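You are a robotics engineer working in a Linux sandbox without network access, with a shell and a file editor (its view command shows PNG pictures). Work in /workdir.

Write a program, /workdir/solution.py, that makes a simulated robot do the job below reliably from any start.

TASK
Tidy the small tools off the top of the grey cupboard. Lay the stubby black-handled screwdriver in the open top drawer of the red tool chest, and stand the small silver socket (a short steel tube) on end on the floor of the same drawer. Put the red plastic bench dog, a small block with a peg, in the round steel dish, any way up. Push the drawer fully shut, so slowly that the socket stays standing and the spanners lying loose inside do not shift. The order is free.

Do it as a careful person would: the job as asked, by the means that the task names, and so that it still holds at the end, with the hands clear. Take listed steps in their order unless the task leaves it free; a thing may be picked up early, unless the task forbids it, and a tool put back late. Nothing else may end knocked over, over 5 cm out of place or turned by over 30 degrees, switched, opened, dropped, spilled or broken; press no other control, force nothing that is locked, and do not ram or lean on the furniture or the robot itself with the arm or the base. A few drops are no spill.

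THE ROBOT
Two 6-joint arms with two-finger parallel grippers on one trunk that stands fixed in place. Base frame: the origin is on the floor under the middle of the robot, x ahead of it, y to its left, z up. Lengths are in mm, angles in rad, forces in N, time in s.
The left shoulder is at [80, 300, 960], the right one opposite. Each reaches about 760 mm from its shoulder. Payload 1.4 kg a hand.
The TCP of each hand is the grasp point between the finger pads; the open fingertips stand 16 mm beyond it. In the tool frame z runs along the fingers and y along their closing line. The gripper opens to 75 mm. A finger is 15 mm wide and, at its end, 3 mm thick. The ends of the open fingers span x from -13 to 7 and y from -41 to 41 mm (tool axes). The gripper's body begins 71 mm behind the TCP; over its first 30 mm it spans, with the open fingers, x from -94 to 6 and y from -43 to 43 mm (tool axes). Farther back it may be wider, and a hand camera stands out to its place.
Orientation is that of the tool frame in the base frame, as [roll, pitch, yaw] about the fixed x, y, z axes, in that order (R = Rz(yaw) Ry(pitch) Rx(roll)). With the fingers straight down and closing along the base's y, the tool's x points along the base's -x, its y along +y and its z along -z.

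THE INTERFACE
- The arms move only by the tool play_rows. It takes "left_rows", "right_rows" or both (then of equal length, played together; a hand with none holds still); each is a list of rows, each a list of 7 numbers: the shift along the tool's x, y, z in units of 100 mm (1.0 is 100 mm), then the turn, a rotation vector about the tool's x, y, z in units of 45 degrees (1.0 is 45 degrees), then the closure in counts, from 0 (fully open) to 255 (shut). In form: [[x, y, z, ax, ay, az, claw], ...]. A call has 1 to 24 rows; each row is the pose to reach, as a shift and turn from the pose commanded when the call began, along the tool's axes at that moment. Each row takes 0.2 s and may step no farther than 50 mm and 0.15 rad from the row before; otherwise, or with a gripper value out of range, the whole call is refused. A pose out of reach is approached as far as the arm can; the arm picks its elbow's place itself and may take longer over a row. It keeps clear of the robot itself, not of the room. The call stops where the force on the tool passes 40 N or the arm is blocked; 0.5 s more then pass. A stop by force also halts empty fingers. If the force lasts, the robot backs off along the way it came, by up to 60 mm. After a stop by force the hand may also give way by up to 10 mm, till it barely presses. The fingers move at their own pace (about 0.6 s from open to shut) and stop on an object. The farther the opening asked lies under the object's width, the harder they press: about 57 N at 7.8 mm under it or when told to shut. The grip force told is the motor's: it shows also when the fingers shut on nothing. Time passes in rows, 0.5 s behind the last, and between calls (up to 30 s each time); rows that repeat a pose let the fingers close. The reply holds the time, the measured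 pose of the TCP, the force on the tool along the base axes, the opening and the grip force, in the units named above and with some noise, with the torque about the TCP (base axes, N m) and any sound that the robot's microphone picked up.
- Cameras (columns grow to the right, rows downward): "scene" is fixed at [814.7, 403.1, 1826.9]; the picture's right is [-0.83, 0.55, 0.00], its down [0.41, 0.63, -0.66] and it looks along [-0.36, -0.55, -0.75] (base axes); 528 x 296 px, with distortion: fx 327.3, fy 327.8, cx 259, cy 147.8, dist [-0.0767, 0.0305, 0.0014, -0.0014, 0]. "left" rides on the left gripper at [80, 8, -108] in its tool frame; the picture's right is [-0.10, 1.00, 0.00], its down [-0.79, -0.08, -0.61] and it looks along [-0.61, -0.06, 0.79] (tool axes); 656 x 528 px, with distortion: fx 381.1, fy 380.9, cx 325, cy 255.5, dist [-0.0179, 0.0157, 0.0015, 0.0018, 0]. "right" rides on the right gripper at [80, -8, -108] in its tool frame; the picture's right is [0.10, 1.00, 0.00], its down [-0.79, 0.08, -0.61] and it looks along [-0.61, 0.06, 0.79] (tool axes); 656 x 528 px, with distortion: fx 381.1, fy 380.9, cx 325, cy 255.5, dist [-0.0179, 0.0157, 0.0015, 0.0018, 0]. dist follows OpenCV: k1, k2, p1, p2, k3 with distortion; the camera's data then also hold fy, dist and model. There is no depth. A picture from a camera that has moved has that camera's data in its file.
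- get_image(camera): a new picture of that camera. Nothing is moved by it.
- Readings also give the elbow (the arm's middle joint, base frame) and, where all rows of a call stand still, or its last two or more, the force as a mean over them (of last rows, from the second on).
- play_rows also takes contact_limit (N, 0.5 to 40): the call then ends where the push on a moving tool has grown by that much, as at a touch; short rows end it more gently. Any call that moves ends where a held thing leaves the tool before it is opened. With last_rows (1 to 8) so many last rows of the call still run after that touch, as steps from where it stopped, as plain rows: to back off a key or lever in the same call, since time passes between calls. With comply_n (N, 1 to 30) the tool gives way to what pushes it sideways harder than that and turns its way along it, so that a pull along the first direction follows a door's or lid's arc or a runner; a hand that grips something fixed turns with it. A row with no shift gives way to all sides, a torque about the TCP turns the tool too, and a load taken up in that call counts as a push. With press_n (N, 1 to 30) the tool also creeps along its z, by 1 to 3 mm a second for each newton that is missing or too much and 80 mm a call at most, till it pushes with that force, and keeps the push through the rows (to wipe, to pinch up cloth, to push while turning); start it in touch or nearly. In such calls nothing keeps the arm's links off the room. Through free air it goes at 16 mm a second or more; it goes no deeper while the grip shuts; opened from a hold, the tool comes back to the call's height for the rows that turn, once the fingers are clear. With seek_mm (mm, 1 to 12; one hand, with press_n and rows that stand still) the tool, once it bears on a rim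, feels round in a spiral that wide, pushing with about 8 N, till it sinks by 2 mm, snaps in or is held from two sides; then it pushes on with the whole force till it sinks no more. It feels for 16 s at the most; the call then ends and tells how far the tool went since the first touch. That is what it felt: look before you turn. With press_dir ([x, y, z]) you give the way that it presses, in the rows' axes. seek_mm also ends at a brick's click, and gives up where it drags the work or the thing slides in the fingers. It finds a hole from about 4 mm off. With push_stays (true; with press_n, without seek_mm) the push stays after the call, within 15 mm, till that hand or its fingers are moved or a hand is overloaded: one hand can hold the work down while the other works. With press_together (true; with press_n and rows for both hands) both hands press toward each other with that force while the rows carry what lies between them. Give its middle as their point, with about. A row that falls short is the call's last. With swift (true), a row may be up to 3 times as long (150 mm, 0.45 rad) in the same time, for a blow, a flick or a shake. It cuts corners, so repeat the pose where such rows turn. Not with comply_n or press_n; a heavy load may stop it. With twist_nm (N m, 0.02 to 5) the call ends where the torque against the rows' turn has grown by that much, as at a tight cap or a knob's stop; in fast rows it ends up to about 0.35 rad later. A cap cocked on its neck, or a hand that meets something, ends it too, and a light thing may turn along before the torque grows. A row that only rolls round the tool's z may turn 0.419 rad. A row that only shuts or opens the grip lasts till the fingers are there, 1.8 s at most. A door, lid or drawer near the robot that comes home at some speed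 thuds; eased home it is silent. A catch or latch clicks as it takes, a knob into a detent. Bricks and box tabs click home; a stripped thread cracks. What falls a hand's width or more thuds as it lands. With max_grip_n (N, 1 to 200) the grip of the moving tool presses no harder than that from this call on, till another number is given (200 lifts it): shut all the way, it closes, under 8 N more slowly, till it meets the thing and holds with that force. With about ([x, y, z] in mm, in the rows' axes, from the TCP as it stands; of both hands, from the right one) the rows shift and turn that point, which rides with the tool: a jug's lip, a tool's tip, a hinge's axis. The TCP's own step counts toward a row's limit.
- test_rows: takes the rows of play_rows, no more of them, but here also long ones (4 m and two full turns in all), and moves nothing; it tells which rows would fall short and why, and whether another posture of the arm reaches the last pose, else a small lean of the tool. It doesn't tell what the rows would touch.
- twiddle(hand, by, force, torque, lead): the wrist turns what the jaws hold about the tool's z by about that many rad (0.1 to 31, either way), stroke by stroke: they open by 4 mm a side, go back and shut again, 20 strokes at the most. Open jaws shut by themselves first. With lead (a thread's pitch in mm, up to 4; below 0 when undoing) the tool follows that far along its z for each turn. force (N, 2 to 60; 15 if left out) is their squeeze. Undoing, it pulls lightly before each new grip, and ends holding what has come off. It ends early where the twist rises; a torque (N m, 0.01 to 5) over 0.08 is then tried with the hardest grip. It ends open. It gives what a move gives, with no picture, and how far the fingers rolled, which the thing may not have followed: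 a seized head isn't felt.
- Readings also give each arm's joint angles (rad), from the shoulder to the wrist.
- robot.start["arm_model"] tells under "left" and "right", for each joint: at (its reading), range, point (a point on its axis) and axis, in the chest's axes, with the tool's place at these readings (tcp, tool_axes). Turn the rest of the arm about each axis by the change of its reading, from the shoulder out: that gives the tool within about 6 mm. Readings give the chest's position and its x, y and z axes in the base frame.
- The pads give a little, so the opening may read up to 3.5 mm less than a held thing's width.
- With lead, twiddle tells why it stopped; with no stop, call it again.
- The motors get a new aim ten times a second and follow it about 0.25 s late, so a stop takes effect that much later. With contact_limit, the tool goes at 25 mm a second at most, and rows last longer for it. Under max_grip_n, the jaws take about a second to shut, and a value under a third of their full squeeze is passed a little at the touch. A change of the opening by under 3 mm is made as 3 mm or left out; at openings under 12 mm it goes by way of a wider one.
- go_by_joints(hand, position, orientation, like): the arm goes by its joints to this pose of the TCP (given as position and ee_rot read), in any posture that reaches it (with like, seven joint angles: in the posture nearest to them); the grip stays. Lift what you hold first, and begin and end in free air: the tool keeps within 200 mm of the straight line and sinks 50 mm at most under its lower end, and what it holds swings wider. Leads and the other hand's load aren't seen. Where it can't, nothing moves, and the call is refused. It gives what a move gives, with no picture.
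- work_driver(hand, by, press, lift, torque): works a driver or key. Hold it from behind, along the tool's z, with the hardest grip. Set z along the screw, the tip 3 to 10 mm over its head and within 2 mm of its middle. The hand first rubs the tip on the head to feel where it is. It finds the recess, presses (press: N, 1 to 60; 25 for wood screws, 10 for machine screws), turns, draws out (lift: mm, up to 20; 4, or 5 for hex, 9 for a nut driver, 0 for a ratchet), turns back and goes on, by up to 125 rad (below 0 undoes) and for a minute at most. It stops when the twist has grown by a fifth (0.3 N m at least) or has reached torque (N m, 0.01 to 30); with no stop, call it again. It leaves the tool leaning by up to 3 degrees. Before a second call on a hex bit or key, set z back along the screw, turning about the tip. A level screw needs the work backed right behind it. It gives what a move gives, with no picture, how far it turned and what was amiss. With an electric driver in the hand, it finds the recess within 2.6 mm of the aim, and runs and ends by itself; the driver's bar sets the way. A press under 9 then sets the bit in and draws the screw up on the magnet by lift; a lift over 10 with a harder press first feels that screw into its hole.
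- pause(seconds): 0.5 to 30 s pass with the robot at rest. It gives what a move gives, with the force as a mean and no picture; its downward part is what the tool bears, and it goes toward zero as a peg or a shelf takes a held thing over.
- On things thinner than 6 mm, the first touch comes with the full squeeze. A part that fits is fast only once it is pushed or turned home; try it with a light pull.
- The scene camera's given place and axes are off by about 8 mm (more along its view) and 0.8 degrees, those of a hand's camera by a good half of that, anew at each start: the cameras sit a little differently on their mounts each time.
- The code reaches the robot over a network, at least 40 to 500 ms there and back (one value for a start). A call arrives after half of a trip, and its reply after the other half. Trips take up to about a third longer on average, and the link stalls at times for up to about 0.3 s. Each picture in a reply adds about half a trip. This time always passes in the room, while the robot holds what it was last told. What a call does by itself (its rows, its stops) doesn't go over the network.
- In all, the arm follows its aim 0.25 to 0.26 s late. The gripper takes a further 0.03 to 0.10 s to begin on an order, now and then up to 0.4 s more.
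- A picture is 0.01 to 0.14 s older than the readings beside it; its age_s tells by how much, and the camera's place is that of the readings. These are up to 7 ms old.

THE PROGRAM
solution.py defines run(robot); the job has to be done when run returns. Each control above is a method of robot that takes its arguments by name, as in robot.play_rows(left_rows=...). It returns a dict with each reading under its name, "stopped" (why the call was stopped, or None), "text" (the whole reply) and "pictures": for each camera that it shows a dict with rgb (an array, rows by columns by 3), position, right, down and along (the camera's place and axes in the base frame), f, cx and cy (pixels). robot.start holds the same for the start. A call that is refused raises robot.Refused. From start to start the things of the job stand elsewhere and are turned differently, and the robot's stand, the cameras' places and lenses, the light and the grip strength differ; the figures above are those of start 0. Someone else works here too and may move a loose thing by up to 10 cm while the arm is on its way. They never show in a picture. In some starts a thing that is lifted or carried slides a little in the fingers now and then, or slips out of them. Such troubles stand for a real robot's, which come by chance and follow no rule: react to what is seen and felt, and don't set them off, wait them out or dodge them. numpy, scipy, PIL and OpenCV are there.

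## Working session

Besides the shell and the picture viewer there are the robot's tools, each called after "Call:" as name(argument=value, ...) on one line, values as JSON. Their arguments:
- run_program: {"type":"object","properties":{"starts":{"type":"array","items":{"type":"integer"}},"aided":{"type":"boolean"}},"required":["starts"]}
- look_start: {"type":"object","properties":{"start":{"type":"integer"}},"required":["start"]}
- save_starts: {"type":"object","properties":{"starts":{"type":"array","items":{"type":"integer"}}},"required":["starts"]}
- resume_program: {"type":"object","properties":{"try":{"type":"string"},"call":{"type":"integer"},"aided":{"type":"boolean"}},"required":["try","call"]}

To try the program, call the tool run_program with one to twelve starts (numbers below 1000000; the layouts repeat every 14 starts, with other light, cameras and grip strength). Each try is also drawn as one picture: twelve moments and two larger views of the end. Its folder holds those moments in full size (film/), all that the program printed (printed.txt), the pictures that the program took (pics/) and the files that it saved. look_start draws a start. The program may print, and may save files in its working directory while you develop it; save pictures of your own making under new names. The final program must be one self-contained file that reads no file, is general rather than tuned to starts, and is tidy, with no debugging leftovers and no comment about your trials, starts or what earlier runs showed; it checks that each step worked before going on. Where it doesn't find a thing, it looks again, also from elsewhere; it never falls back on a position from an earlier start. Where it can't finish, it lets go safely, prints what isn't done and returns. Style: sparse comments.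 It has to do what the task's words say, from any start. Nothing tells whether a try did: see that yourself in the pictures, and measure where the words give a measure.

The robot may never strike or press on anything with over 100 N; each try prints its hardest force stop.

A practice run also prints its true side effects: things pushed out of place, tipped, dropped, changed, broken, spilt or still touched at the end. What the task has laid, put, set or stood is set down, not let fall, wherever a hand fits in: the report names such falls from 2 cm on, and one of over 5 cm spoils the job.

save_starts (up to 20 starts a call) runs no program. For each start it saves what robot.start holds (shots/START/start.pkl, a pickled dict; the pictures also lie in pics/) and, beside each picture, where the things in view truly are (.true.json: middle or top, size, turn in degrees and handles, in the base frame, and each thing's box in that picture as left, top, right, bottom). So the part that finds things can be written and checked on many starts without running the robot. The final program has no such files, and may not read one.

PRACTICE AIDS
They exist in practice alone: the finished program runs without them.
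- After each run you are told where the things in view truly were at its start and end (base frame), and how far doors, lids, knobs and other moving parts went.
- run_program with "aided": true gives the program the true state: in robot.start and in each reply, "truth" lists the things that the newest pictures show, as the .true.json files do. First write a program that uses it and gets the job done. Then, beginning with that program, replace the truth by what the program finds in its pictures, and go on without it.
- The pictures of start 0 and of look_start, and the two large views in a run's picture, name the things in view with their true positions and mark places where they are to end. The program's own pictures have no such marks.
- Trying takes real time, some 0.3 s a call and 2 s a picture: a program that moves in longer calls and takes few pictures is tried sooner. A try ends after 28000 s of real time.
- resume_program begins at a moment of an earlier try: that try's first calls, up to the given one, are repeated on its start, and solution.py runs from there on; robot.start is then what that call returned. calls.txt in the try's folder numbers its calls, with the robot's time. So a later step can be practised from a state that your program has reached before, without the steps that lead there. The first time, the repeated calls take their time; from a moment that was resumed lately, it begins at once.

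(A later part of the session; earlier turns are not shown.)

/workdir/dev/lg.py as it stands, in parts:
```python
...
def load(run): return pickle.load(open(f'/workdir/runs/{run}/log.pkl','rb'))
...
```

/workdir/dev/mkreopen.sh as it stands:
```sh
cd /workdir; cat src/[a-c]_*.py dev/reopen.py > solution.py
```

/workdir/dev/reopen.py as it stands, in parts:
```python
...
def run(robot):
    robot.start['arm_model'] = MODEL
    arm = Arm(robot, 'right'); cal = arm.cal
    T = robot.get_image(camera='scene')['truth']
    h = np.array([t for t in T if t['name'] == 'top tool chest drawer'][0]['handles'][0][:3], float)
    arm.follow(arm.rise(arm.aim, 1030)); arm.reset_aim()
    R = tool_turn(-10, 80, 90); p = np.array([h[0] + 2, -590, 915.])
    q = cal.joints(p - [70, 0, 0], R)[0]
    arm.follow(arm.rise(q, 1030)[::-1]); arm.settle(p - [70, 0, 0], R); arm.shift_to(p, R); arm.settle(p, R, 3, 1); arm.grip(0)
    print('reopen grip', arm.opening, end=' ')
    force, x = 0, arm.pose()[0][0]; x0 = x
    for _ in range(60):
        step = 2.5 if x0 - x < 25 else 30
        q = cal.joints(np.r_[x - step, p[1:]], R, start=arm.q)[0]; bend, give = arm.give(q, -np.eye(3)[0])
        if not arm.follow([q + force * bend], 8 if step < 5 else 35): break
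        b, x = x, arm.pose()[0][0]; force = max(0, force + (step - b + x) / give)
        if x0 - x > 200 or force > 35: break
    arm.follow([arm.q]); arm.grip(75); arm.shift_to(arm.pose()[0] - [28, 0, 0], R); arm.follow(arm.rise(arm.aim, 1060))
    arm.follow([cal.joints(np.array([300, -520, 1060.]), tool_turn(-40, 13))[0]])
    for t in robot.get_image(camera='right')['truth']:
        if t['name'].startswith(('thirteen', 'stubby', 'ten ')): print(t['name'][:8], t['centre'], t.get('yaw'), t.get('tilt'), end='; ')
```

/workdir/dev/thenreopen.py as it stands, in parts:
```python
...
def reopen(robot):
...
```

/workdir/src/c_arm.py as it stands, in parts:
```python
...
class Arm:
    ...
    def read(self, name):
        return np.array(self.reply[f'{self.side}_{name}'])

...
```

Call:
resume_program(try="031_start137", call=71, aided=true)

```text
start 137: the program ran to its end; ended at 165 s after 1 calls; force stops 1, the hardest at 40 N; side effects: socket is still touched; picture: runs/032_start137/film.png
truly, at the start (base frame, mm): thirteen millimetre socket middle [518.0, -101.0, 914.0], turned 41.0 degrees; top tool chest drawer inside top [459.0, -700.0, 852.0], turned -90.0 degrees; stubby screwdriver middle [525.0, -261.0, 916.0], turned -80.0 degrees; bench dog middle [579.0, -45.0, 920.0], turned -112.0 degrees; steel parts dish middle [632.0, 109.0, 921.0], turned -30.0 degrees; top tool chest drawer middle [369.0, -700.0, 872.0], slid to 250.0 (shut 0.0, open 375.0); ten millimetre spanner middle [325.0, -538.0, 855.0], turned 115.0 degrees; measuring jug middle [638.0, 349.0, 972.0], turned -120.0 degrees; twelve millimetre spanner middle [409.0, -650.0, 856.0], turned -179.0 degrees; left cupboard door middle [507.0, 245.0, 470.0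], turned to 0.0 degrees (shut 0.0, open 105.0); motor oil bottle middle [828.0, 350.0, 1011.0], turned -90.0 degrees; fourteen millimetre spanner middle [409.0, -735.0, 856.0], turned -180.0 degrees
truly, at the end (base frame, mm): thirteen millimetre socket middle [389.0, -541.0, 867.0], turned -28.0 degrees; top tool chest drawer inside top [459.0, -700.0, 852.0], turned -90.0 degrees; stubby screwdriver middle [398.0, -457.0, 869.0], turned 11.0 degrees; bench dog middle [579.0, -45.0, 920.0], turned -112.0 degrees; steel parts dish middle [632.0, 109.0, 921.0], turned -30.0 degrees; top tool chest drawer middle [369.0, -700.0, 872.0], slid to 250.0 (shut 0.0, open 375.0); ten millimetre spanner middle [325.0, -538.0, 855.0], turned 115.0 degrees; twelve millimetre spanner middle [409.0, -650.0, 856.0], turned -179.0 degrees; fourteen millimetre spanner middle [409.0, -735.0, 856.0], turned -180.0 degrees; eight millimetre spanner middle [589.0, -700.0, 855.0], turned 180.0 degrees; measuring jug middle [638.0, 349.0, 972.0], turned -120.0 degrees; seventeen millimetre spanner middle [409.0, -820.0, 857.0], turned 178.0 degrees; shop towel middle [677.0, -551.0, 961.0], its own corners [[814.0, -396.0, 961.0], [533.0, -413.0, 961.0], [545.0, -697.0, 962.0], [826.0, -680.0, 961.0]], 100% lying open; nineteen millimetre spanner middle [409.0, -905.0, 857.0], turned -177.0 degrees; left cupboard door middle [507.0, 245.0, 470.0], turned to 0.0 degrees (shut 0.0, open 105.0); motor oil bottle middle [828.0, 350.0, 1011.0], turned -90.0 degrees
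truly, parts that move: top tool chest drawer slides from 0 (shut) to 375 (open) mm: 250 at the start, 250 to 250 on the way, 250 at the end; left cupboard door turns from 0 (shut) to 105 (open) degrees: 0 at the start, 0 to 0 on the way, 0 at the end; second tool chest drawer slides from 0 (shut) to 375 (open) mm: 0 at the start, 0 to 0 on the way, 0 at the end; bottom right parts cabinet drawer slides from 0 (shut) to 125 (open) mm: 0 at the start, 0 to 0 on the way, 0 at the end; bottom third parts cabinet drawer slides from 0 (shut) to 125 (open) mm: 0 at the start, 0 to 0 on the way, 0 at the end; third tool chest drawer slides from 0 (shut) to 375 (open) mm: 0 at the start, 0 to 0 on the way, 0 at the end; fourth tool chest drawer slides from 0 (shut) to 375 (open) mm: 0 at the start, 0 to 0 on the way, 0 at the end; bottom second parts cabinet drawer slides from 0 (shut) to 125 (open) mm: 0 at the start, 0 to 0 on the way, 0 at the end
[399.1, -540.5, 866.8] [-3.14, 0.311, 2.618] [-3.2, 1.1, 0.0] 15.4 stopped in row 3 (right hand): the force on the tool passed its limit at 40 N (the readings are from after the stop); the commanded pose is now the measured one [-0.618, 0.497, 0.0, 1.648, 0.686, 1.543, -0.091]
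['stops so far: 1, the hardest at 40 N', 'stopped in row 3 (right hand): the force on the tool passed its limit at 40 N (the readings are from after the stop); the commanded pose is now the measured one']
thirteen millimetre socket [389.0, -541.0, 867.0] -28.0 2
```

```bash
cd /workdir && cp dev/final_031.py solution.py && md5sum solution.py
```

```text
f6bda3d3d651135fab84cef03b477433  solution.py
```

```bash
cd /workdir && python3 - <<'E'
import pickle,glob,re
n=0
for f in sorted(glob.glob('runs/*/log.pkl')):
    if int(f[5:8])<12: continue
    n+=1
    L=pickle.load(open(f,'rb'))
    for d in L:
        if d.get('stopped'): print(f[5:-8],d.get('n'),str(d['stopped'])[:100])
print(n,'logs')
E
for s in 130 131 132 133 134 135 136 137 138 139 140 141; do echo -n "$s:$(tail -1 runs/031_start$s/calls.txt | cut -d' ' -f1) "; done
python3 - <<'E'
s=open('/workdir/dev/reopen.py').read()
s=s.replace("t['name'].startswith(('thirteen', 'stubby', 'ten '))","t['name'].startswith(('thirteen', 'stubby')) or 'spanner' in t['name']")
s=s.replace("print(t['name'][:8], t['centre'], t.get('yaw'), t.get('tilt'), end='; ')","print(t['name'][:8], 'tilt', t.get('tilt'), end='; ')")
open('/workdir/dev/reopen.py','w').write(s)
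E
sh dev/mkreopen.sh
```

```text
015_start6 40 stopped in row 7 (right hand): the held thing left the tool; the commanded pose is now the measured 
015_start6 108 stopped in row 13 (right hand): the held thing left the tool; the commanded pose is now the measured
017_start38 32 stopped in row 8 (right hand): the held thing left the tool; the commanded pose is now the measured 
017_start38 88 stopped in row 11 (right hand): the held thing left the tool; the commanded pose is now the measured
017_start38 155 stopped in row 7 (right hand): the held thing left the tool; the commanded pose is now the measured 
017_start38 180 stopped in row 12 (right hand): the held thing left the tool; the commanded pose is now the measured
020_start108 73 stopped in row 6 (right hand): the held thing left the tool; the commanded pose is now the measured 
39 logs
130:163 131:195 132:162 133:157 134:187 135:191 136:165 137:158 138:159 139:154 140:148 141:157 
```

Call:
resume_program(try="031_start137", call=158, aided=true)

```text
start 137: the program ran to its end; ended at 402 s after 38 calls; force stops 1, the hardest at 40 N; side effects: none; picture: runs/033_start137/film.png
truly, at the start (base frame, mm): thirteen millimetre socket middle [518.0, -101.0, 914.0], turned 41.0 degrees; top tool chest drawer inside top [459.0, -700.0, 852.0], turned -90.0 degrees; stubby screwdriver middle [525.0, -261.0, 916.0], turned -80.0 degrees; bench dog middle [579.0, -45.0, 920.0], turned -112.0 degrees; steel parts dish middle [632.0, 109.0, 921.0], turned -30.0 degrees; top tool chest drawer middle [369.0, -700.0, 872.0], slid to 250.0 (shut 0.0, open 375.0); ten millimetre spanner middle [325.0, -538.0, 855.0], turned 115.0 degrees; measuring jug middle [638.0, 349.0, 972.0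], turned -120.0 degrees; twelve millimetre spanner middle [409.0, -650.0, 856.0], turned -179.0 degrees; left cupboard door middle [507.0, 245.0, 470.0], turned to 0.0 degrees (shut 0.0, open 105.0); motor oil bottle middle [828.0, 350.0, 1011.0], turned -90.0 degrees; fourteen millimetre spanner middle [409.0, -735.0, 856.0], turned -180.0 degrees
truly, at the end (base frame, mm): thirteen millimetre socket middle [431.0, -542.0, 866.0], turned -28.0 degrees; top tool chest drawer inside top [501.0, -700.0, 852.0], turned -90.0 degrees; stubby screwdriver middle [440.0, -457.0, 869.0], turned 11.0 degrees; bench dog middle [631.0, 108.0, 935.0], turned -164.0 degrees; steel parts dish middle [632.0, 109.0, 921.0], turned -30.0 degrees; top tool chest drawer middle [411.0, -700.0, 872.0], slid to 207.9 (shut 0.0, open 375.0); ten millimetre spanner middle [367.0, -538.0, 855.0], turned 115.0 degrees; measuring jug middle [638.0, 349.0, 972.0], turned -120.0 degrees; twelve millimetre spanner middle [451.0, -650.0, 856.0], turned -179.0 degrees; fourteen millimetre spanner middle [451.0, -735.0, 856.0], turned -180.0 degrees; seventeen millimetre spanner middle [451.0, -820.0, 857.0], turned 178.0 degrees; shop towel middle [677.0, -551.0, 961.0], its own corners [[814.0, -396.0, 961.0], [533.0, -413.0, 961.0], [545.0, -697.0, 962.0], [826.0, -680.0, 961.0]], 100% lying open; eight millimetre spanner middle [631.0, -700.0, 855.0], turned 180.0 degrees; left cupboard door middle [507.0, 245.0, 470.0], turned to 0.0 degrees (shut 0.0, open 105.0); motor oil bottle middle [828.0, 350.0, 1011.0], turned -90.0 degrees
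truly, parts that move: top tool chest drawer slides from 0 (shut) to 375 (open) mm: 250 at the start, -0 to 250 on the way, 207.9 at the end; left cupboard door turns from 0 (shut) to 105 (open) degrees: 0 at the start, 0 to 0 on the way, 0 at the end; bottom right parts cabinet drawer slides from 0 (shut) to 125 (open) mm: 0 at the start, 0 to 0 on the way, 0 at the end; bottom second parts cabinet drawer slides from 0 (shut) to 125 (open) mm: 0 at the start, 0 to 0 on the way, 0 at the end; bottom third parts cabinet drawer slides from 0 (shut) to 125 (open) mm: 0 at the start, 0 to 0 on the way, 0 at the end; bottom left parts cabinet drawer slides from 0 (shut) to 125 (open) mm: 0 at the start, 0 to 0 on the way, 0 at the end; third second parts cabinet drawer slides from 0 (shut) to 125 (open) mm: 0 at the start, 0 to 0 on the way, 0 at the end; third third parts cabinet drawer slides from 0 (shut) to 125 (open) mm: 0 at the start, 0 to 0 on the way, 0 at the end
reopen grip 26.5 thirteen tilt 0; stubby s tilt 0; ten mill tilt 1; twelve m tilt 1; fourteen tilt 1; seventee tilt 1; eight mi tilt 1;
```

Call:
resume_program(try="031_start130", call=163, aided=true)

```text
start 130: the program ran to its end; ended at 448 s after 38 calls; force stops 0; side effects: none; picture: runs/034_start130/film.png
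truly, at the start (base frame, mm): thirteen millimetre socket middle [522.0, -270.0, 914.0], turned -132.0 degrees; top tool chest drawer inside top [459.0, -800.0, 852.0], turned -90.0 degrees; stubby screwdriver middle [681.0, -341.0, 916.0], turned -179.0 degrees; bench dog middle [661.0, -217.0, 920.0], turned -14.0 degrees; steel parts dish middle [569.0, -75.0, 921.0], turned 176.0 degrees; top tool chest drawer middle [369.0, -800.0, 872.0], slid to 250.0 (shut 0.0, open 375.0); ten millimetre spanner middle [317.0, -594.0, 855.0], turned 74.0 degrees; measuring jug middle [638.0, 156.0, 972.0], turned -120.0 degrees; twelve millimetre spanner middle [409.0, -750.0, 856.0], turned -179.0 degrees; fourteen millimetre spanner middle [409.0, -835.0, 856.0], turned -180.0 degrees; motor oil bottle middle [828.0, 250.0, 1011.0], turned -90.0 degrees
truly, at the end (base frame, mm): thirteen millimetre socket middle [357.0, -697.0, 866.0], turned -155.0 degrees; top tool chest drawer inside top [501.0, -800.0, 852.0], turned -90.0 degrees; stubby screwdriver middle [435.0, -617.0, 869.0], turned 105.0 degrees; bench dog middle [566.0, -74.0, 935.0], turned 26.0 degrees; steel parts dish middle [569.0, -75.0, 921.0], turned 176.0 degrees; top tool chest drawer middle [411.0, -800.0, 872.0], slid to 207.8 (shut 0.0, open 375.0); ten millimetre spanner middle [359.0, -594.0, 855.0], turned 74.0 degrees; measuring jug middle [638.0, 156.0, 972.0], turned -120.0 degrees; twelve millimetre spanner middle [451.0, -750.0, 856.0], turned -179.0 degrees; fourteen millimetre spanner middle [451.0, -835.0, 856.0], turned -180.0 degrees; shop towel middle [677.0, -651.0, 961.0], its own corners [[814.0, -496.0, 961.0], [533.0, -513.0, 961.0], [545.0, -797.0, 962.0], [826.0, -780.0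, 961.0]], 100% lying open; motor oil bottle middle [828.0, 250.0, 1011.0], turned -90.0 degrees
truly, parts that move: top tool chest drawer slides from 0 (shut) to 375 (open) mm: 250 at the start, -0 to 250 on the way, 207.8 at the end; bottom right parts cabinet drawer slides from 0 (shut) to 125 (open) mm: 0 at the start, 0 to 0 on the way, 0 at the end; bottom third parts cabinet drawer slides from 0 (shut) to 125 (open) mm: 0 at the start, 0 to 0 on the way, 0 at the end; third right parts cabinet drawer slides from 0 (shut) to 125 (open) mm: 0 at the start, 0 to 0 on the way, 0 at the end; bottom second parts cabinet drawer slides from 0 (shut) to 125 (open) mm: 0 at the start, 0 to 0 on the way, 0 at the end; third third parts cabinet drawer slides from 0 (shut) to 125 (open) mm: 0 at the start, 0 to 0 on the way, 0 at the end; third second parts cabinet drawer slides from 0 (shut) to 125 (open) mm: 0 at the start, 0 to 0 on the way, 0 at the end; bottom left parts cabinet drawer slides from 0 (shut) to 125 (open) mm: 0 at the start, 0 to 0 on the way, 0 at the end
reopen grip 26.6 thirteen tilt 0; stubby s tilt 0; ten mill tilt 1; twelve m tilt 1; fourteen tilt 1;
```

Call:
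resume_program(try="031_start131", call=195, aided=true)

```text
start 131: the program ran to its end; ended at 458 s after 39 calls; force stops 0; side effects: none; picture: runs/035_start131/film.png
truly, at the start (base frame, mm): thirteen millimetre socket middle [469.0, -327.0, 914.0], turned 102.0 degrees; top tool chest drawer inside top [409.0, -750.0, 852.0], turned -90.0 degrees; stubby screwdriver middle [626.0, -98.0, 916.0], turned -10.0 degrees; bench dog middle [499.0, -65.0, 920.0], turned 115.0 degrees; steel parts dish middle [574.0, 83.0, 921.0], turned -89.0 degrees; top tool chest drawer middle [319.0, -750.0, 872.0], slid to 250.0 (shut 0.0, open 375.0); ten millimetre spanner middle [267.0, -576.0, 855.0], turned -118.0 degrees; twelve millimetre spanner middle [359.0, -700.0, 856.0], turned -179.0 degrees; measuring jug middle [588.0, 306.0, 972.0], turned -120.0 degrees; fourteen millimetre spanner middle [359.0, -785.0, 856.0], turned -180.0 degrees; seventeen millimetre spanner middle [359.0, -870.0, 857.0], turned 178.0 degrees
truly, at the end (base frame, mm): thirteen millimetre socket middle [399.0, -525.0, 866.0], turned 22.0 degrees; top tool chest drawer inside top [449.0, -750.0, 852.0], turned -90.0 degrees; stubby screwdriver middle [388.0, -616.0, 869.0], turned -5.0 degrees; bench dog middle [578.0, 86.0, 935.0], turned 127.0 degrees; steel parts dish middle [574.0, 83.0, 921.0], turned -89.0 degrees; top tool chest drawer middle [359.0, -750.0, 872.0], slid to 209.9 (shut 0.0, open 375.0); ten millimetre spanner middle [307.0, -576.0, 855.0], turned -118.0 degrees; twelve millimetre spanner middle [399.0, -700.0, 856.0], turned -179.0 degrees; measuring jug middle [588.0, 306.0, 972.0], turned -120.0 degrees; fourteen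 millimetre spanner middle [399.0, -785.0, 856.0], turned -180.0 degrees; shop towel middle [627.0, -601.0, 961.0], its own corners [[764.0, -446.0, 961.0], [483.0, -463.0, 961.0], [495.0, -747.0, 962.0], [776.0, -730.0, 961.0]], 100% lying open; seventeen millimetre spanner middle [399.0, -870.0, 857.0], turned 178.0 degrees
truly, parts that move: top tool chest drawer slides from 0 (shut) to 375 (open) mm: 250 at the start, 0 to 250 on the way, 209.9 at the end; bottom right parts cabinet drawer slides from 0 (shut) to 125 (open) mm: 0 at the start, 0 to 0 on the way, 0 at the end; bottom third parts cabinet drawer slides from 0 (shut) to 125 (open) mm: 0 at the start, 0 to 0 on the way, 0 at the end; bottom second parts cabinet drawer slides from 0 (shut) to 125 (open) mm: 0 at the start, 0 to 0 on the way, 0 at the end; second tool chest drawer slides from 0 (shut) to 375 (open) mm: 0 at the start, 0 to 0 on the way, 0 at the end; third right parts cabinet drawer slides from 0 (shut) to 125 (open) mm: 0 at the start, 0 to 0 on the way, 0 at the end; bottom left parts cabinet drawer slides from 0 (shut) to 125 (open) mm: 0 at the start, 0 to 0 on the way, 0 at the end; third second parts cabinet drawer slides from 0 (shut) to 125 (open) mm: 0 at the start, 0 to 0 on the way, 0 at the end
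reopen grip 27.0 thirteen tilt 0; stubby s tilt 0; ten mill tilt 1; twelve m tilt 1; fourteen tilt 1; seventee tilt 1;
```

```bash
cd /workdir && cp dev/final_031.py solution.py && md5sum solution.py
```

```text
f6bda3d3d651135fab84cef03b477433  solution.py
```

```bash
cd /workdir && md5sum solution.py dev/final_031.py && sh dev/mkreopen.sh
```

```text
f6bda3d3d651135fab84cef03b477433  solution.py
f6bda3d3d651135fab84cef03b477433  dev/final_031.py
```

Call:
resume_program(try="031_start132", call=162, aided=true)

```text
start 132: the program ran to its end; ended at 430 s after 38 calls; force stops 0; side effects: none; picture: runs/036_start132/film.png
truly, at the start (base frame, mm): thirteen millimetre socket middle [582.0, -147.0, 914.0], turned 15.0 degrees; top tool chest drawer inside top [459.0, -700.0, 852.0], turned -90.0 degrees; stubby screwdriver middle [646.0, -163.0, 916.0], turned 83.0 degrees; bench dog middle [756.0, -67.0, 920.0], turned -156.0 degrees; steel parts dish middle [659.0, 75.0, 921.0], turned 93.0 degrees; top tool chest drawer middle [369.0, -700.0, 872.0], slid to 250.0 (shut 0.0, open 375.0); ten millimetre spanner middle [329.0, -499.0, 855.0], turned -5.0 degrees; measuring jug middle [688.0, 290.0, 972.0], turned -120.0 degrees; twelve millimetre spanner middle [409.0, -650.0, 856.0], turned -179.0 degrees; left cupboard door middle [507.0, 245.0, 470.0], turned to 0.0 degrees (shut 0.0, open 105.0); fourteen millimetre spanner middle [409.0, -735.0, 856.0], turned -180.0 degrees; motor oil bottle middle [828.0, 350.0, 1011.0], turned -90.0 degrees
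truly, at the end (base frame, mm): thirteen millimetre socket middle [367.0, -551.0, 866.0], turned -55.0 degrees; top tool chest drawer inside top [501.0, -700.0, 852.0], turned -90.0 degrees; stubby screwdriver middle [465.0, -554.0, 869.0], turned 58.0 degrees; steel parts dish middle [659.0, 75.0, 921.0], turned 93.0 degrees; top tool chest drawer middle [411.0, -700.0, 872.0], slid to 208.3 (shut 0.0, open 375.0); ten millimetre spanner middle [371.0, -499.0, 855.0], turned -5.0 degrees; twelve millimetre spanner middle [451.0, -650.0, 856.0], turned -179.0 degrees; measuring jug middle [688.0, 290.0, 972.0], turned -120.0 degrees; fourteen millimetre spanner middle [451.0, -735.0, 856.0], turned -180.0 degrees; seventeen millimetre spanner middle [451.0, -820.0, 857.0], turned 178.0 degrees; shop towel middle [677.0, -551.0, 961.0], its own corners [[814.0, -396.0, 961.0], [533.0, -413.0, 961.0], [545.0, -697.0, 962.0], [826.0, -680.0, 961.0]], 100% lying open; eight millimetre spanner middle [631.0, -700.0, 855.0], turned 180.0 degrees; left cupboard door middle [507.0, 245.0, 470.0], turned to 0.0 degrees (shut 0.0, open 105.0); motor oil bottle middle [828.0, 350.0, 1011.0], turned -90.0 degrees
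truly, parts that move: top tool chest drawer slides from 0 (shut) to 375 (open) mm: 250 at the start, -0 to 250 on the way, 208.3 at the end; left cupboard door turns from 0 (shut) to 105 (open) degrees: 0 at the start, 0 to 0 on the way, 0 at the end; second tool chest drawer slides from 0 (shut) to 375 (open) mm: 0 at the start, 0 to 0 on the way, 0 at the end; bottom right parts cabinet drawer slides from 0 (shut) to 125 (open) mm: 0 at the start, 0 to 0 on the way, 0 at the end; bottom third parts cabinet drawer slides from 0 (shut) to 125 (open) mm: 0 at the start, 0 to 0 on the way, 0 at the end; bottom second parts cabinet drawer slides from 0 (shut) to 125 (open) mm: 0 at the start, 0 to 0 on the way, 0 at the end; third right parts cabinet drawer slides from 0 (shut) to 125 (open) mm: 0 at the start, 0 to 0 on the way, 0 at the end; third third parts cabinet drawer slides from 0 (shut) to 125 (open) mm: 0 at the start, 0 to 0 on the way, 0 at the end
reopen grip 25.6 thirteen tilt 0; stubby s tilt 0; ten mill tilt 1; twelve m tilt 1; fourteen tilt 1; seventee tilt 1; eight mi tilt 1;
```

Call:
resume_program(try="031_start133", call=157, aided=true)

```text
start 133: the program ran to its end; ended at 447 s after 36 calls; force stops 0; side effects: none; picture: runs/037_start133/film.png
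truly, at the start (base frame, mm): thirteen millimetre socket middle [488.0, -101.0, 914.0], turned -8.0 degrees; top tool chest drawer inside top [409.0, -750.0, 852.0], turned -90.0 degrees; stubby screwdriver middle [529.0, -273.0, 916.0], turned 109.0 degrees; steel parts dish middle [544.0, 59.0, 921.0], turned -99.0 degrees; top tool chest drawer middle [319.0, -750.0, 872.0], slid to 250.0 (shut 0.0, open 375.0); ten millimetre spanner middle [340.0, -597.0, 855.0], turned 22.0 degrees; ten millimetre socket middle [529.0, -530.0, 773.0], turned -180.0 degrees; measuring jug middle [588.0, 277.0, 972.0], turned -120.0 degrees; shop towel middle [627.0, -601.0, 961.0], its own corners [[764.0, -446.0, 961.0], [483.0, -463.0, 961.0], [495.0, -747.0, 962.0], [776.0, -730.0, 961.0]], 100% lying open; twelve millimetre spanner middle [359.0, -700.0, 856.0], turned -179.0 degrees; right cupboard door middle [457.0, -155.0, 470.0], turned to 0.0 degrees (shut 0.0, open 105.0)
truly, at the end (base frame, mm): thirteen millimetre socket middle [376.0, -648.0, 866.0], turned -84.0 degrees; top tool chest drawer inside top [450.0, -750.0, 852.0], turned -90.0 degrees; stubby screwdriver middle [376.0, -519.0, 869.0], turned -179.0 degrees; bench dog middle [537.0, 56.0, 935.0], turned -48.0 degrees; steel parts dish middle [544.0, 59.0, 921.0], turned -99.0 degrees; top tool chest drawer middle [361.0, -750.0, 872.0], slid to 208.7 (shut 0.0, open 375.0); ten millimetre spanner middle [381.0, -597.0, 855.0], turned 22.0 degrees; twelve millimetre spanner middle [400.0, -700.0, 856.0], turned -179.0 degrees; measuring jug middle [588.0, 277.0, 972.0], turned -120.0 degrees; fourteen millimetre spanner middle [400.0, -785.0, 856.0], turned -180.0 degrees; shop towel middle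 [627.0, -601.0, 961.0], its own corners [[764.0, -446.0, 961.0], [483.0, -463.0, 961.0], [495.0, -747.0, 962.0], [776.0, -730.0, 961.0]], 100% lying open; seventeen millimetre spanner middle [400.0, -870.0, 857.0], turned 178.0 degrees
truly, parts that move: top tool chest drawer slides from 0 (shut) to 375 (open) mm: 250 at the start, 0 to 250 on the way, 208.7 at the end; right cupboard door turns from 0 (shut) to 105 (open) degrees: 0 at the start, 0 to 0 on the way, 0 at the end; bottom right parts cabinet drawer slides from 0 (shut) to 125 (open) mm: 0 at the start, 0 to 0 on the way, 0 at the end; bottom third parts cabinet drawer slides from 0 (shut) to 125 (open) mm: 0 at the start, 0 to 0 on the way, 0 at the end; bottom second parts cabinet drawer slides from 0 (shut) to 125 (open) mm: 0 at the start, 0 to 0 on the way, 0 at the end; second tool chest drawer slides from 0 (shut) to 375 (open) mm: 0 at the start, 0 to 0 on the way, 0 at the end; third right parts cabinet drawer slides from 0 (shut) to 125 (open) mm: 0 at the start, 0 to 0 on the way, 0 at the end; third third parts cabinet drawer slides from 0 (shut) to 125 (open) mm: 0 at the start, 0 to 0 on the way, 0 at the end
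reopen grip 26.7 thirteen tilt 0; stubby s tilt 0; ten mill tilt 1; twelve m tilt 1; fourteen tilt 1; seventee tilt 1;
```

Call:
resume_program(try="031_start134", call=187, aided=true)

```text
start 134: the program ran to its end; ended at 425 s after 38 calls; force stops 0; side effects: none; picture: runs/038_start134/film.png
truly, at the start (base frame, mm): thirteen millimetre socket middle [521.0, -280.0, 914.0], turned -87.0 degrees; top tool chest drawer inside top [409.0, -750.0, 852.0], turned -90.0 degrees; stubby screwdriver middle [650.0, -274.0, 916.0], turned -129.0 degrees; bench dog middle [594.0, -65.0, 920.0], turned 13.0 degrees; steel parts dish middle [555.0, 111.0, 921.0], turned 90.0 degrees; top tool chest drawer middle [319.0, -750.0, 872.0], slid to 250.0 (shut 0.0, open 375.0); ten millimetre socket middle [529.0, -530.0, 773.0], turned -180.0 degrees; measuring jug middle [588.0, 320.0, 972.0], turned -120.0 degrees; shop towel middle [627.0, -601.0, 961.0], its own corners [[764.0, -446.0, 961.0], [483.0, -463.0, 961.0], [495.0, -747.0, 962.0], [776.0, -730.0, 961.0]], 100% lying open; twelve millimetre spanner middle [359.0, -700.0, 856.0], turned -179.0 degrees; right cupboard door middle [457.0, -155.0, 470.0], turned to 0.0 degrees (shut 0.0, open 105.0)
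truly, at the end (base frame, mm): thirteen millimetre socket middle [400.0, -504.0, 866.0], turned -167.0 degrees; top tool chest drawer inside top [452.0, -750.0, 852.0], turned -90.0 degrees; stubby screwdriver middle [320.0, -601.0, 869.0], turned 109.0 degrees; bench dog middle [556.0, 114.0, 935.0], turned 43.0 degrees; steel parts dish middle [555.0, 111.0, 921.0], turned 90.0 degrees; top tool chest drawer middle [363.0, -750.0, 872.0], slid to 206.6 (shut 0.0, open 375.0); ten millimetre spanner middle [353.0, -537.0, 855.0], turned -70.0 degrees; twelve millimetre spanner middle [402.0, -700.0, 856.0], turned -179.0 degrees; measuring jug middle [588.0, 320.0, 972.0], turned -120.0 degrees; fourteen millimetre spanner middle [402.0, -785.0, 856.0], turned -180.0 degrees; shop towel middle [627.0, -601.0, 961.0], its own corners [[764.0, -446.0, 961.0], [483.0, -463.0, 961.0], [495.0, -747.0, 962.0], [776.0, -730.0, 961.0]], 100% lying open; seventeen millimetre spanner middle [402.0, -870.0, 857.0], turned 178.0 degrees; second tool chest drawer middle [569.0, -750.0, 779.0], slid to 0.0 (shut 0.0, open 375.0)
truly, parts that move: top tool chest drawer slides from 0 (shut) to 375 (open) mm: 250 at the start, -0 to 250 on the way, 206.6 at the end; right cupboard door turns from 0 (shut) to 105 (open) degrees: 0 at the start, 0 to 0 on the way, 0 at the end; bottom right parts cabinet drawer slides from 0 (shut) to 125 (open) mm: 0 at the start, 0 to 0 on the way, 0 at the end; bottom third parts cabinet drawer slides from 0 (shut) to 125 (open) mm: 0 at the start, 0 to 0 on the way, 0 at the end; bottom second parts cabinet drawer slides from 0 (shut) to 125 (open) mm: 0 at the start, 0 to 0 on the way, 0 at the end; second tool chest drawer slides from 0 (shut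) to 375 (open) mm: 0 at the start, 0 to 0 on the way, 0 at the end; third right parts cabinet drawer slides from 0 (shut) to 125 (open) mm: 0 at the start, 0 to 0 on the way, 0 at the end; third third parts cabinet drawer slides from 0 (shut) to 125 (open) mm: 0 at the start, 0 to 0 on the way, 0 at the end
reopen grip 25.2 thirteen tilt 0; stubby s tilt 0; ten mill tilt 1; twelve m tilt 1; fourteen tilt 1; seventee tilt 1;
```

Call:
resume_program(try="031_start135", call=191, aided=true)

```text
start 135: the program ran to its end; ended at 477 s after 37 calls; force stops 0; side effects: none; picture: runs/039_start135/film.png
truly, at the start (base frame, mm): top tool chest drawer inside top [409.0, -700.0, 852.0], turned -90.0 degrees; stubby screwdriver middle [489.0, -251.0, 916.0], turned 163.0 degrees; bench dog middle [635.0, 54.0, 920.0], turned -7.0 degrees; steel parts dish middle [516.0, 138.0, 921.0], turned 98.0 degrees; top tool chest drawer middle [319.0, -700.0, 872.0], slid to 250.0 (shut 0.0, open 375.0); ten millimetre spanner middle [381.0, -561.0, 855.0], turned 43.0 degrees; measuring jug middle [588.0, 370.0, 972.0], turned -120.0 degrees; twelve millimetre spanner middle [359.0, -650.0, 856.0], turned -179.0 degrees; shop towel middle [627.0, -551.0, 961.0], its own corners [[764.0, -396.0, 961.0], [483.0, -413.0, 961.0], [495.0, -697.0, 962.0], [776.0, -680.0, 961.0]], 100% lying open; fourteen millimetre spanner middle [359.0, -735.0, 856.0], turned -180.0 degrees; left cupboard door middle [457.0, 245.0, 470.0], turned to 0.0 degrees (shut 0.0, open 105.0)
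truly, at the end (base frame, mm): thirteen millimetre socket middle [315.0, -585.0, 866.0], turned -141.0 degrees; top tool chest drawer inside top [448.0, -700.0, 852.0], turned -90.0 degrees; stubby screwdriver middle [373.0, -479.0, 868.0], turned 23.0 degrees; bench dog middle [503.0, 139.0, 935.0], turned 37.0 degrees; steel parts dish middle [516.0, 138.0, 921.0], turned 98.0 degrees; top tool chest drawer middle [358.0, -700.0, 872.0], slid to 211.3 (shut 0.0, open 375.0); ten millimetre spanner middle [420.0, -561.0, 855.0], turned 43.0 degrees; twelve millimetre spanner middle [398.0, -650.0, 856.0], turned -179.0 degrees; measuring jug middle [588.0, 370.0, 972.0], turned -120.0 degrees; fourteen millimetre spanner middle [398.0, -735.0, 856.0], turned -180.0 degrees; shop towel middle [627.0, -551.0, 961.0], its own corners [[764.0, -396.0, 961.0], [483.0, -413.0, 961.0], [495.0, -697.0, 962.0], [776.0, -680.0, 961.0]], 100% lying open; seventeen millimetre spanner middle [398.0, -820.0, 857.0], turned 178.0 degrees; second tool chest drawer middle [569.0, -700.0, 779.0], slid to 0.0 (shut 0.0, open 375.0); nineteen millimetre spanner middle [398.0, -905.0, 857.0], turned -177.0 degrees; left cupboard door middle [457.0, 245.0, 470.0], turned to 0.0 degrees (shut 0.0, open 105.0)
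truly, parts that move: top tool chest drawer slides from 0 (shut) to 375 (open) mm: 250 at the start, 0 to 250 on the way, 211.3 at the end; left cupboard door turns from 0 (shut) to 105 (open) degrees: 0 at the start, 0 to 0 on the way, 0 at the end; bottom right parts cabinet drawer slides from 0 (shut) to 125 (open) mm: 0 at the start, 0 to 0 on the way, 0 at the end; bottom third parts cabinet drawer slides from 0 (shut) to 125 (open) mm: 0 at the start, 0 to 0 on the way, 0 at the end; second tool chest drawer slides from 0 (shut) to 375 (open) mm: 0 at the start, 0 to 0 on the way, 0 at the end; third right parts cabinet drawer slides from 0 (shut) to 125 (open) mm: 0 at the start, 0 to 0 on the way, 0 at the end; bottom second parts cabinet drawer slides from 0 (shut) to 125 (open) mm: 0 at the start, 0 to 0 on the way, 0 at the end; third third parts cabinet drawer slides from 0 (shut) to 125 (open) mm: 0 at the start, 0 to 0 on the way, 0 at the end
reopen grip 28.6 thirteen tilt 0; stubby s tilt 64; ten mill tilt 1; twelve m tilt 1; fourteen tilt 1; seventee tilt 1; nineteen tilt 1;
```

Call:
resume_program(try="031_start136", call=165, aided=true)

```text
start 136: the program ran to its end; ended at 382 s after 39 calls; force stops 0; side effects: none; picture: runs/040_start136/film.png
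truly, at the start (base frame, mm): thirteen millimetre socket middle [601.0, -107.0, 914.0], turned -28.0 degrees; top tool chest drawer inside top [459.0, -750.0, 852.0], turned -90.0 degrees; stubby screwdriver middle [695.0, -252.0, 916.0], turned 165.0 degrees; bench dog middle [701.0, -44.0, 920.0], turned -139.0 degrees; steel parts dish middle [634.0, 114.0, 921.0], turned 5.0 degrees; top tool chest drawer middle [369.0, -750.0, 872.0], slid to 250.0 (shut 0.0, open 375.0); measuring jug middle [638.0, 317.0, 972.0], turned -120.0 degrees; twelve millimetre spanner middle [409.0, -700.0, 856.0], turned -179.0 degrees; shop towel middle [677.0, -601.0, 961.0], its own corners [[814.0, -446.0, 961.0], [533.0, -463.0, 961.0], [545.0, -747.0, 962.0], [826.0, -730.0, 961.0]], 100% lying open; left cupboard door middle [507.0, 195.0, 470.0], turned to 0.0 degrees (shut 0.0, open 105.0); motor oil bottle middle [828.0, 300.0, 1011.0], turned -90.0 degrees
truly, at the end (base frame, mm): thirteen millimetre socket middle [376.0, -503.0, 866.0], turned -79.0 degrees; top tool chest drawer inside top [498.0, -750.0, 852.0], turned -90.0 degrees; stubby screwdriver middle [436.0, -607.0, 869.0], turned 126.0 degrees; bench dog middle [636.0, 121.0, 931.0], turned -145.0 degrees; steel parts dish middle [634.0, 114.0, 921.0], turned 5.0 degrees; top tool chest drawer middle [409.0, -750.0, 872.0], slid to 210.6 (shut 0.0, open 375.0); ten millimetre spanner middle [497.0, -583.0, 855.0], turned 108.0 degrees; measuring jug middle [638.0, 317.0, 972.0], turned -120.0 degrees; twelve millimetre spanner middle [448.0, -700.0, 856.0], turned -179.0 degrees; fourteen millimetre spanner middle [448.0, -785.0, 856.0], turned -180.0 degrees; shop towel middle [677.0, -601.0,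 961.0], its own corners [[814.0, -446.0, 961.0], [533.0, -463.0, 961.0], [545.0, -747.0, 962.0], [826.0, -730.0, 961.0]], 100% lying open; seventeen millimetre spanner middle [448.0, -870.0, 857.0], turned 178.0 degrees; left cupboard door middle [507.0, 195.0, 470.0], turned to 0.0 degrees (shut 0.0, open 105.0); motor oil bottle middle [828.0, 300.0, 1011.0], turned -90.0 degrees; eight millimetre spanner middle [628.0, -750.0, 855.0], turned 180.0 degrees
truly, parts that move: top tool chest drawer slides from 0 (shut) to 375 (open) mm: 250 at the start, -0 to 250 on the way, 210.6 at the end; left cupboard door turns from 0 (shut) to 105 (open) degrees: 0 at the start, 0 to 0 on the way, 0 at the end; second tool chest drawer slides from 0 (shut) to 375 (open) mm: 0 at the start, 0 to 0 on the way, 0 at the end; bottom right parts cabinet drawer slides from 0 (shut) to 125 (open) mm: 0 at the start, 0 to 0 on the way, 0 at the end; bottom third parts cabinet drawer slides from 0 (shut) to 125 (open) mm: 0 at the start, 0 to 0 on the way, 0 at the end; bottom second parts cabinet drawer slides from 0 (shut) to 125 (open) mm: 0 at the start, 0 to 0 on the way, 0 at the end; third right parts cabinet drawer slides from 0 (shut) to 125 (open) mm: 0 at the start, 0 to 0 on the way, 0 at the end; third third parts cabinet drawer slides from 0 (shut) to 125 (open) mm: 0 at the start, 0 to 0 on the way, 0 at the end
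reopen grip 26.0 thirteen tilt 0; stubby s tilt 0; ten mill tilt 1; twelve m tilt 1; fourteen tilt 1; seventee tilt 1; eight mi tilt 1;
```

Call:
resume_program(try="031_start138", call=159, aided=true)

```text
start 138: the program ran to its end; ended at 373 s after 36 calls; force stops 0; side effects: none; picture: runs/041_start138/film.png
truly, at the start (base frame, mm): thirteen millimetre socket middle [545.0, -147.0, 914.0], turned -23.0 degrees; top tool chest drawer inside top [409.0, -750.0, 852.0], turned -90.0 degrees; stubby screwdriver middle [608.0, -247.0, 916.0], turned -96.0 degrees; bench dog middle [633.0, -99.0, 920.0], turned -65.0 degrees; steel parts dish middle [518.0, 99.0, 921.0], turned 24.0 degrees; top tool chest drawer middle [319.0, -750.0, 872.0], slid to 250.0 (shut 0.0, open 375.0); ten millimetre spanner middle [270.0, -530.0, 855.0], turned -40.0 degrees; ten millimetre socket middle [529.0, -530.0, 773.0], turned -180.0 degrees; measuring jug middle [588.0, 315.0, 972.0], turned -120.0 degrees; shop towel middle [627.0, -601.0, 961.0], its own corners [[764.0, -446.0, 961.0], [483.0, -463.0, 961.0], [495.0, -747.0, 962.0], [776.0, -730.0, 961.0]], 100% lying open; twelve millimetre spanner middle [359.0, -700.0, 856.0], turned -179.0 degrees; right cupboard door middle [457.0, -155.0, 470.0], turned to 0.0 degrees (shut 0.0, open 105.0)
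truly, at the end (base frame, mm): thirteen millimetre socket middle [365.0, -497.0, 866.0], turned -93.0 degrees; top tool chest drawer inside top [447.0, -750.0, 852.0], turned -90.0 degrees; stubby screwdriver middle [397.0, -612.0, 869.0], turned -156.0 degrees; bench dog middle [541.0, 104.0, 927.0], turned -60.0 degrees; steel parts dish middle [518.0, 99.0, 921.0], turned 24.0 degrees; top tool chest drawer middle [357.0, -750.0, 872.0], slid to 212.0 (shut 0.0, open 375.0); ten millimetre spanner middle [308.0, -530.0, 855.0], turned -40.0 degrees; twelve millimetre spanner middle [397.0, -700.0, 856.0], turned -179.0 degrees; measuring jug middle [588.0, 315.0, 972.0], turned -120.0 degrees; fourteen millimetre spanner middle [397.0, -785.0, 856.0], turned -180.0 degrees; shop towel middle [627.0, -601.0, 961.0], its own corners [[764.0, -446.0, 961.0], [483.0, -463.0, 961.0], [495.0, -747.0, 962.0], [776.0, -730.0, 961.0]], 100% lying open; seventeen millimetre spanner middle [397.0, -870.0, 857.0], turned 178.0 degrees
truly, parts that move: top tool chest drawer slides from 0 (shut) to 375 (open) mm: 250 at the start, 0 to 250 on the way, 212 at the end; right cupboard door turns from 0 (shut) to 105 (open) degrees: 0 at the start, 0 to 0 on the way, 0 at the end; bottom right parts cabinet drawer slides from 0 (shut) to 125 (open) mm: 0 at the start, 0 to 0 on the way, 0 at the end; bottom third parts cabinet drawer slides from 0 (shut) to 125 (open) mm: 0 at the start, 0 to 0 on the way, 0 at the end; bottom second parts cabinet drawer slides from 0 (shut) to 125 (open) mm: 0 at the start, 0 to 0 on the way, 0 at the end; second tool chest drawer slides from 0 (shut) to 375 (open) mm: 0 at the start, 0 to 0 on the way, 0 at the end; third third parts cabinet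 drawer slides from 0 (shut) to 125 (open) mm: 0 at the start, 0 to 0 on the way, 0 at the end; third right parts cabinet drawer slides from 0 (shut) to 125 (open) mm: 0 at the start, 0 to 0 on the way, 0 at the end
reopen grip 27.0 thirteen tilt 0; stubby s tilt 0; ten mill tilt 1; twelve m tilt 1; fourteen tilt 1; seventee tilt 1;
```

Call:
resume_program(try="031_start139", call=154, aided=true)

```text
start 139: the program ran to its end; ended at 418 s after 40 calls; force stops 0; side effects: none; picture: runs/042_start139/film.png
truly, at the start (base frame, mm): thirteen millimetre socket middle [607.0, -189.0, 914.0], turned 161.0 degrees; top tool chest drawer inside top [509.0, -700.0, 852.0], turned -90.0 degrees; stubby screwdriver middle [699.0, -218.0, 916.0], turned -153.0 degrees; bench dog middle [663.0, -76.0, 920.0], turned -144.0 degrees; steel parts dish middle [661.0, 65.0, 921.0], turned -95.0 degrees; top tool chest drawer middle [419.0, -700.0, 872.0], slid to 250.0 (shut 0.0, open 375.0); ten millimetre spanner middle [484.0, -448.0, 855.0], turned -3.0 degrees; measuring jug middle [688.0, 268.0, 972.0], turned -120.0 degrees; twelve millimetre spanner middle [459.0, -650.0, 856.0], turned -179.0 degrees; shop towel middle [727.0, -551.0, 961.0], its own corners [[864.0, -396.0, 961.0], [583.0, -413.0, 961.0], [595.0, -697.0, 962.0], [876.0, -680.0, 961.0]], 100% lying open; fourteen millimetre spanner middle [459.0, -735.0, 856.0], turned -180.0 degrees; left cupboard door middle [557.0, 245.0, 470.0], turned to 0.0 degrees (shut 0.0, open 105.0)
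truly, at the end (base frame, mm): thirteen millimetre socket middle [420.0, -579.0, 866.0], turned 48.0 degrees; top tool chest drawer inside top [546.0, -700.0, 852.0], turned -90.0 degrees; stubby screwdriver middle [505.0, -559.0, 869.0], turned 137.0 degrees; bench dog middle [660.0, 58.0, 935.0], turned -153.0 degrees; steel parts dish middle [661.0, 65.0, 921.0], turned -95.0 degrees; top tool chest drawer middle [457.0, -700.0, 872.0], slid to 212.7 (shut 0.0, open 375.0); ten millimetre spanner middle [521.0, -448.0, 855.0], turned -3.0 degrees; measuring jug middle [688.0, 268.0, 972.0], turned -120.0 degrees; twelve millimetre spanner middle [496.0, -650.0, 856.0], turned -179.0 degrees; fourteen millimetre spanner middle [496.0, -735.0, 856.0], turned -180.0 degrees; seventeen millimetre spanner middle [496.0, -820.0, 857.0], turned 178.0 degrees; shop towel middle [727.0, -551.0, 961.0], its own corners [[864.0, -396.0, 961.0], [583.0, -413.0, 961.0], [595.0, -697.0, 962.0], [876.0, -680.0, 961.0]], 100% lying open; left cupboard door middle [557.0, 245.0, 470.0], turned to 0.0 degrees (shut 0.0, open 105.0)
truly, parts that move: top tool chest drawer slides from 0 (shut) to 375 (open) mm: 250 at the start, -0 to 250 on the way, 212.7 at the end; left cupboard door turns from 0 (shut) to 105 (open) degrees: 0 at the start, 0 to 0 on the way, 0 at the end; second tool chest drawer slides from 0 (shut) to 375 (open) mm: 0 at the start, 0 to 0 on the way, 0 at the end; bottom right parts cabinet drawer slides from 0 (shut) to 125 (open) mm: 0 at the start, 0 to 0 on the way, 0 at the end; bottom third parts cabinet drawer slides from 0 (shut) to 125 (open) mm: 0 at the start, 0 to 0 on the way, 0 at the end; bottom second parts cabinet drawer slides from 0 (shut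) to 125 (open) mm: 0 at the start, 0 to 0 on the way, 0 at the end; third right parts cabinet drawer slides from 0 (shut) to 125 (open) mm: 0 at the start, 0 to 0 on the way, 0 at the end; third third parts cabinet drawer slides from 0 (shut) to 125 (open) mm: 0 at the start, 0 to 0 on the way, 0 at the end
reopen grip 27.0 thirteen tilt 0; stubby s tilt 0; ten mill tilt 1; twelve m tilt 1; fourteen tilt 1; seventee tilt 1;
```

Call:
resume_program(try="031_start140", call=148, aided=true)

```text
start 140: the program ran to its end; ended at 398 s after 39 calls; force stops 0; side effects: none; picture: runs/043_start140/film.png
truly, at the start (base frame, mm): thirteen millimetre socket middle [519.0, -277.0, 914.0], turned -14.0 degrees; top tool chest drawer inside top [459.0, -750.0, 852.0], turned -90.0 degrees; stubby screwdriver middle [676.0, -233.0, 916.0], turned 27.0 degrees; bench dog middle [522.0, -202.0, 920.0], turned -118.0 degrees; steel parts dish middle [587.0, -10.0, 921.0], turned 1.0 degrees; top tool chest drawer middle [369.0, -750.0, 872.0], slid to 250.0 (shut 0.0, open 375.0); ten millimetre spanner middle [317.0, -506.0, 855.0], turned -36.0 degrees; measuring jug middle [671.0, 240.0, 972.0], turned -120.0 degrees; twelve millimetre spanner middle [409.0, -700.0, 856.0], turned -179.0 degrees; fourteen millimetre spanner middle [409.0, -785.0, 856.0], turned -180.0 degrees; seventeen millimetre spanner middle [409.0, -870.0, 857.0], turned 178.0 degrees; left cupboard door middle [507.0, 195.0, 470.0], turned to 0.0 degrees (shut 0.0, open 105.0); motor oil bottle middle [828.0, 300.0, 1011.0], turned -90.0 degrees
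truly, at the end (base frame, mm): thirteen millimetre socket middle [350.0, -636.0, 866.0], turned -19.0 degrees; top tool chest drawer inside top [498.0, -750.0, 852.0], turned -90.0 degrees; stubby screwdriver middle [453.0, -621.0, 869.0], turned -52.0 degrees; bench dog middle [591.0, -15.0, 935.0], turned -157.0 degrees; steel parts dish middle [587.0, -10.0, 921.0], turned 1.0 degrees; top tool chest drawer middle [408.0, -750.0, 872.0], slid to 210.9 (shut 0.0, open 375.0); ten millimetre spanner middle [356.0, -506.0, 855.0], turned -36.0 degrees; measuring jug middle [671.0, 240.0, 972.0], turned -120.0 degrees; twelve millimetre spanner middle [448.0, -700.0, 856.0], turned -179.0 degrees; fourteen millimetre spanner middle [448.0, -785.0, 856.0], turned -180.0 degrees; shop towel middle [677.0, -601.0, 961.0], its own corners [[814.0, -446.0, 961.0], [533.0, -463.0, 961.0], [545.0, -747.0, 962.0], [826.0, -730.0, 961.0]], 100% lying open; seventeen millimetre spanner middle [448.0, -870.0, 857.0], turned 178.0 degrees; left cupboard door middle [507.0, 195.0, 470.0], turned to 0.0 degrees (shut 0.0, open 105.0); motor oil bottle middle [828.0, 300.0, 1011.0], turned -90.0 degrees
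truly, parts that move: top tool chest drawer slides from 0 (shut) to 375 (open) mm: 250 at the start, -0 to 250 on the way, 210.9 at the end; left cupboard door turns from 0 (shut) to 105 (open) degrees: 0 at the start, 0 to 0 on the way, 0 at the end; bottom right parts cabinet drawer slides from 0 (shut) to 125 (open) mm: 0 at the start, 0 to 0 on the way, 0 at the end; bottom third parts cabinet drawer slides from 0 (shut) to 125 (open) mm: 0 at the start, 0 to 0 on the way, 0 at the end; bottom second parts cabinet drawer slides from 0 (shut) to 125 (open) mm: 0 at the start, 0 to 0 on the way, 0 at the end; third right parts cabinet drawer slides from 0 (shut) to 125 (open) mm: 0 at the start, 0 to 0 on the way, 0 at the end; third third parts cabinet drawer slides from 0 (shut) to 125 (open) mm: 0 at the start, 0 to 0 on the way, 0 at the end; third second parts cabinet drawer slides from 0 (shut) to 125 (open) mm: 0 at the start, 0 to 0 on the way, 0 at the end
reopen grip 27.6 thirteen tilt 0; stubby s tilt 0; ten mill tilt 1; twelve m tilt 1; fourteen tilt 1; seventee tilt 1;
```

Call:
resume_program(try="031_start141", call=157, aided=true)

```text
start 141: the program ran to its end; ended at 415 s after 39 calls; force stops 0; side effects: none; picture: runs/044_start141/film.png
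truly, at the start (base frame, mm): thirteen millimetre socket middle [526.0, -172.0, 914.0], turned 13.0 degrees; top tool chest drawer inside top [459.0, -700.0, 852.0], turned -90.0 degrees; stubby screwdriver middle [648.0, -263.0, 916.0], turned -164.0 degrees; bench dog middle [573.0, -52.0, 920.0], turned 123.0 degrees; steel parts dish middle [607.0, 97.0, 921.0], turned -11.0 degrees; top tool chest drawer middle [369.0, -700.0, 872.0], slid to 250.0 (shut 0.0, open 375.0); ten millimetre spanner middle [404.0, -416.0, 855.0], turned -173.0 degrees; measuring jug middle [638.0, 321.0, 972.0], turned -120.0 degrees; twelve millimetre spanner middle [409.0, -650.0, 856.0], turned -179.0 degrees; left cupboard door middle [507.0, 245.0, 470.0], turned to 0.0 degrees (shut 0.0, open 105.0); motor oil bottle middle [828.0, 350.0, 1011.0], turned -90.0 degrees; fourteen millimetre spanner middle [409.0, -735.0, 856.0], turned -180.0 degrees
truly, at the end (base frame, mm): thirteen millimetre socket middle [352.0, -586.0, 866.0], turned -28.0 degrees; top tool chest drawer inside top [500.0, -700.0, 852.0], turned -90.0 degrees; stubby screwdriver middle [435.0, -554.0, 869.0], turned 125.0 degrees; bench dog middle [606.0, 95.0, 935.0], turned 123.0 degrees; steel parts dish middle [607.0, 97.0, 921.0], turned -11.0 degrees; top tool chest drawer middle [411.0, -700.0, 872.0], slid to 208.5 (shut 0.0, open 375.0); ten millimetre spanner middle [445.0, -416.0, 855.0], turned -173.0 degrees; measuring jug middle [638.0, 321.0, 972.0], turned -120.0 degrees; twelve millimetre spanner middle [450.0, -650.0, 856.0], turned -179.0 degrees; fourteen millimetre spanner middle [450.0, -735.0, 856.0], turned -180.0 degrees; seventeen millimetre spanner middle [450.0, -820.0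, 857.0], turned 178.0 degrees; shop towel middle [677.0, -551.0, 961.0], its own corners [[814.0, -396.0, 961.0], [533.0, -413.0, 961.0], [545.0, -697.0, 962.0], [826.0, -680.0, 961.0]], 100% lying open; eight millimetre spanner middle [630.0, -700.0, 855.0], turned 180.0 degrees; left cupboard door middle [507.0, 245.0, 470.0], turned to 0.0 degrees (shut 0.0, open 105.0); motor oil bottle middle [828.0, 350.0, 1011.0], turned -90.0 degrees
truly, parts that move: top tool chest drawer slides from 0 (shut) to 375 (open) mm: 250 at the start, -0 to 250 on the way, 208.5 at the end; left cupboard door turns from 0 (shut) to 105 (open) degrees: 0 at the start, 0 to 0 on the way, 0 at the end; bottom right parts cabinet drawer slides from 0 (shut) to 125 (open) mm: 0 at the start, 0 to 0 on the way, 0 at the end; bottom third parts cabinet drawer slides from 0 (shut) to 125 (open) mm: 0 at the start, 0 to 0 on the way, 0 at the end; third right parts cabinet drawer slides from 0 (shut) to 125 (open) mm: 0 at the start, 0 to 0 on the way, 0 at the end; bottom second parts cabinet drawer slides from 0 (shut) to 125 (open) mm: 0 at the start, 0 to 0 on the way, 0 at the end; third third parts cabinet drawer slides from 0 (shut) to 125 (open) mm: 0 at the start, 0 to 0 on the way, 0 at the end; second right parts cabinet drawer slides from 0 (shut) to 125 (open) mm: 0 at the start, 0 to 0 on the way, 0 at the end
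reopen grip 26.2 thirteen tilt 0; stubby s tilt 0; ten mill tilt 1; twelve m tilt 1; fourteen tilt 1; seventee tilt 1; eight mi tilt 1;
```

```bash
cd /workdir && cp dev/final_031.py solution.py && md5sum solution.py runs/031_start130/solution.py
```

```text
f6bda3d3d651135fab84cef03b477433  solution.py
f6bda3d3d651135fab84cef03b477433  runs/031_start130/solution.py
```

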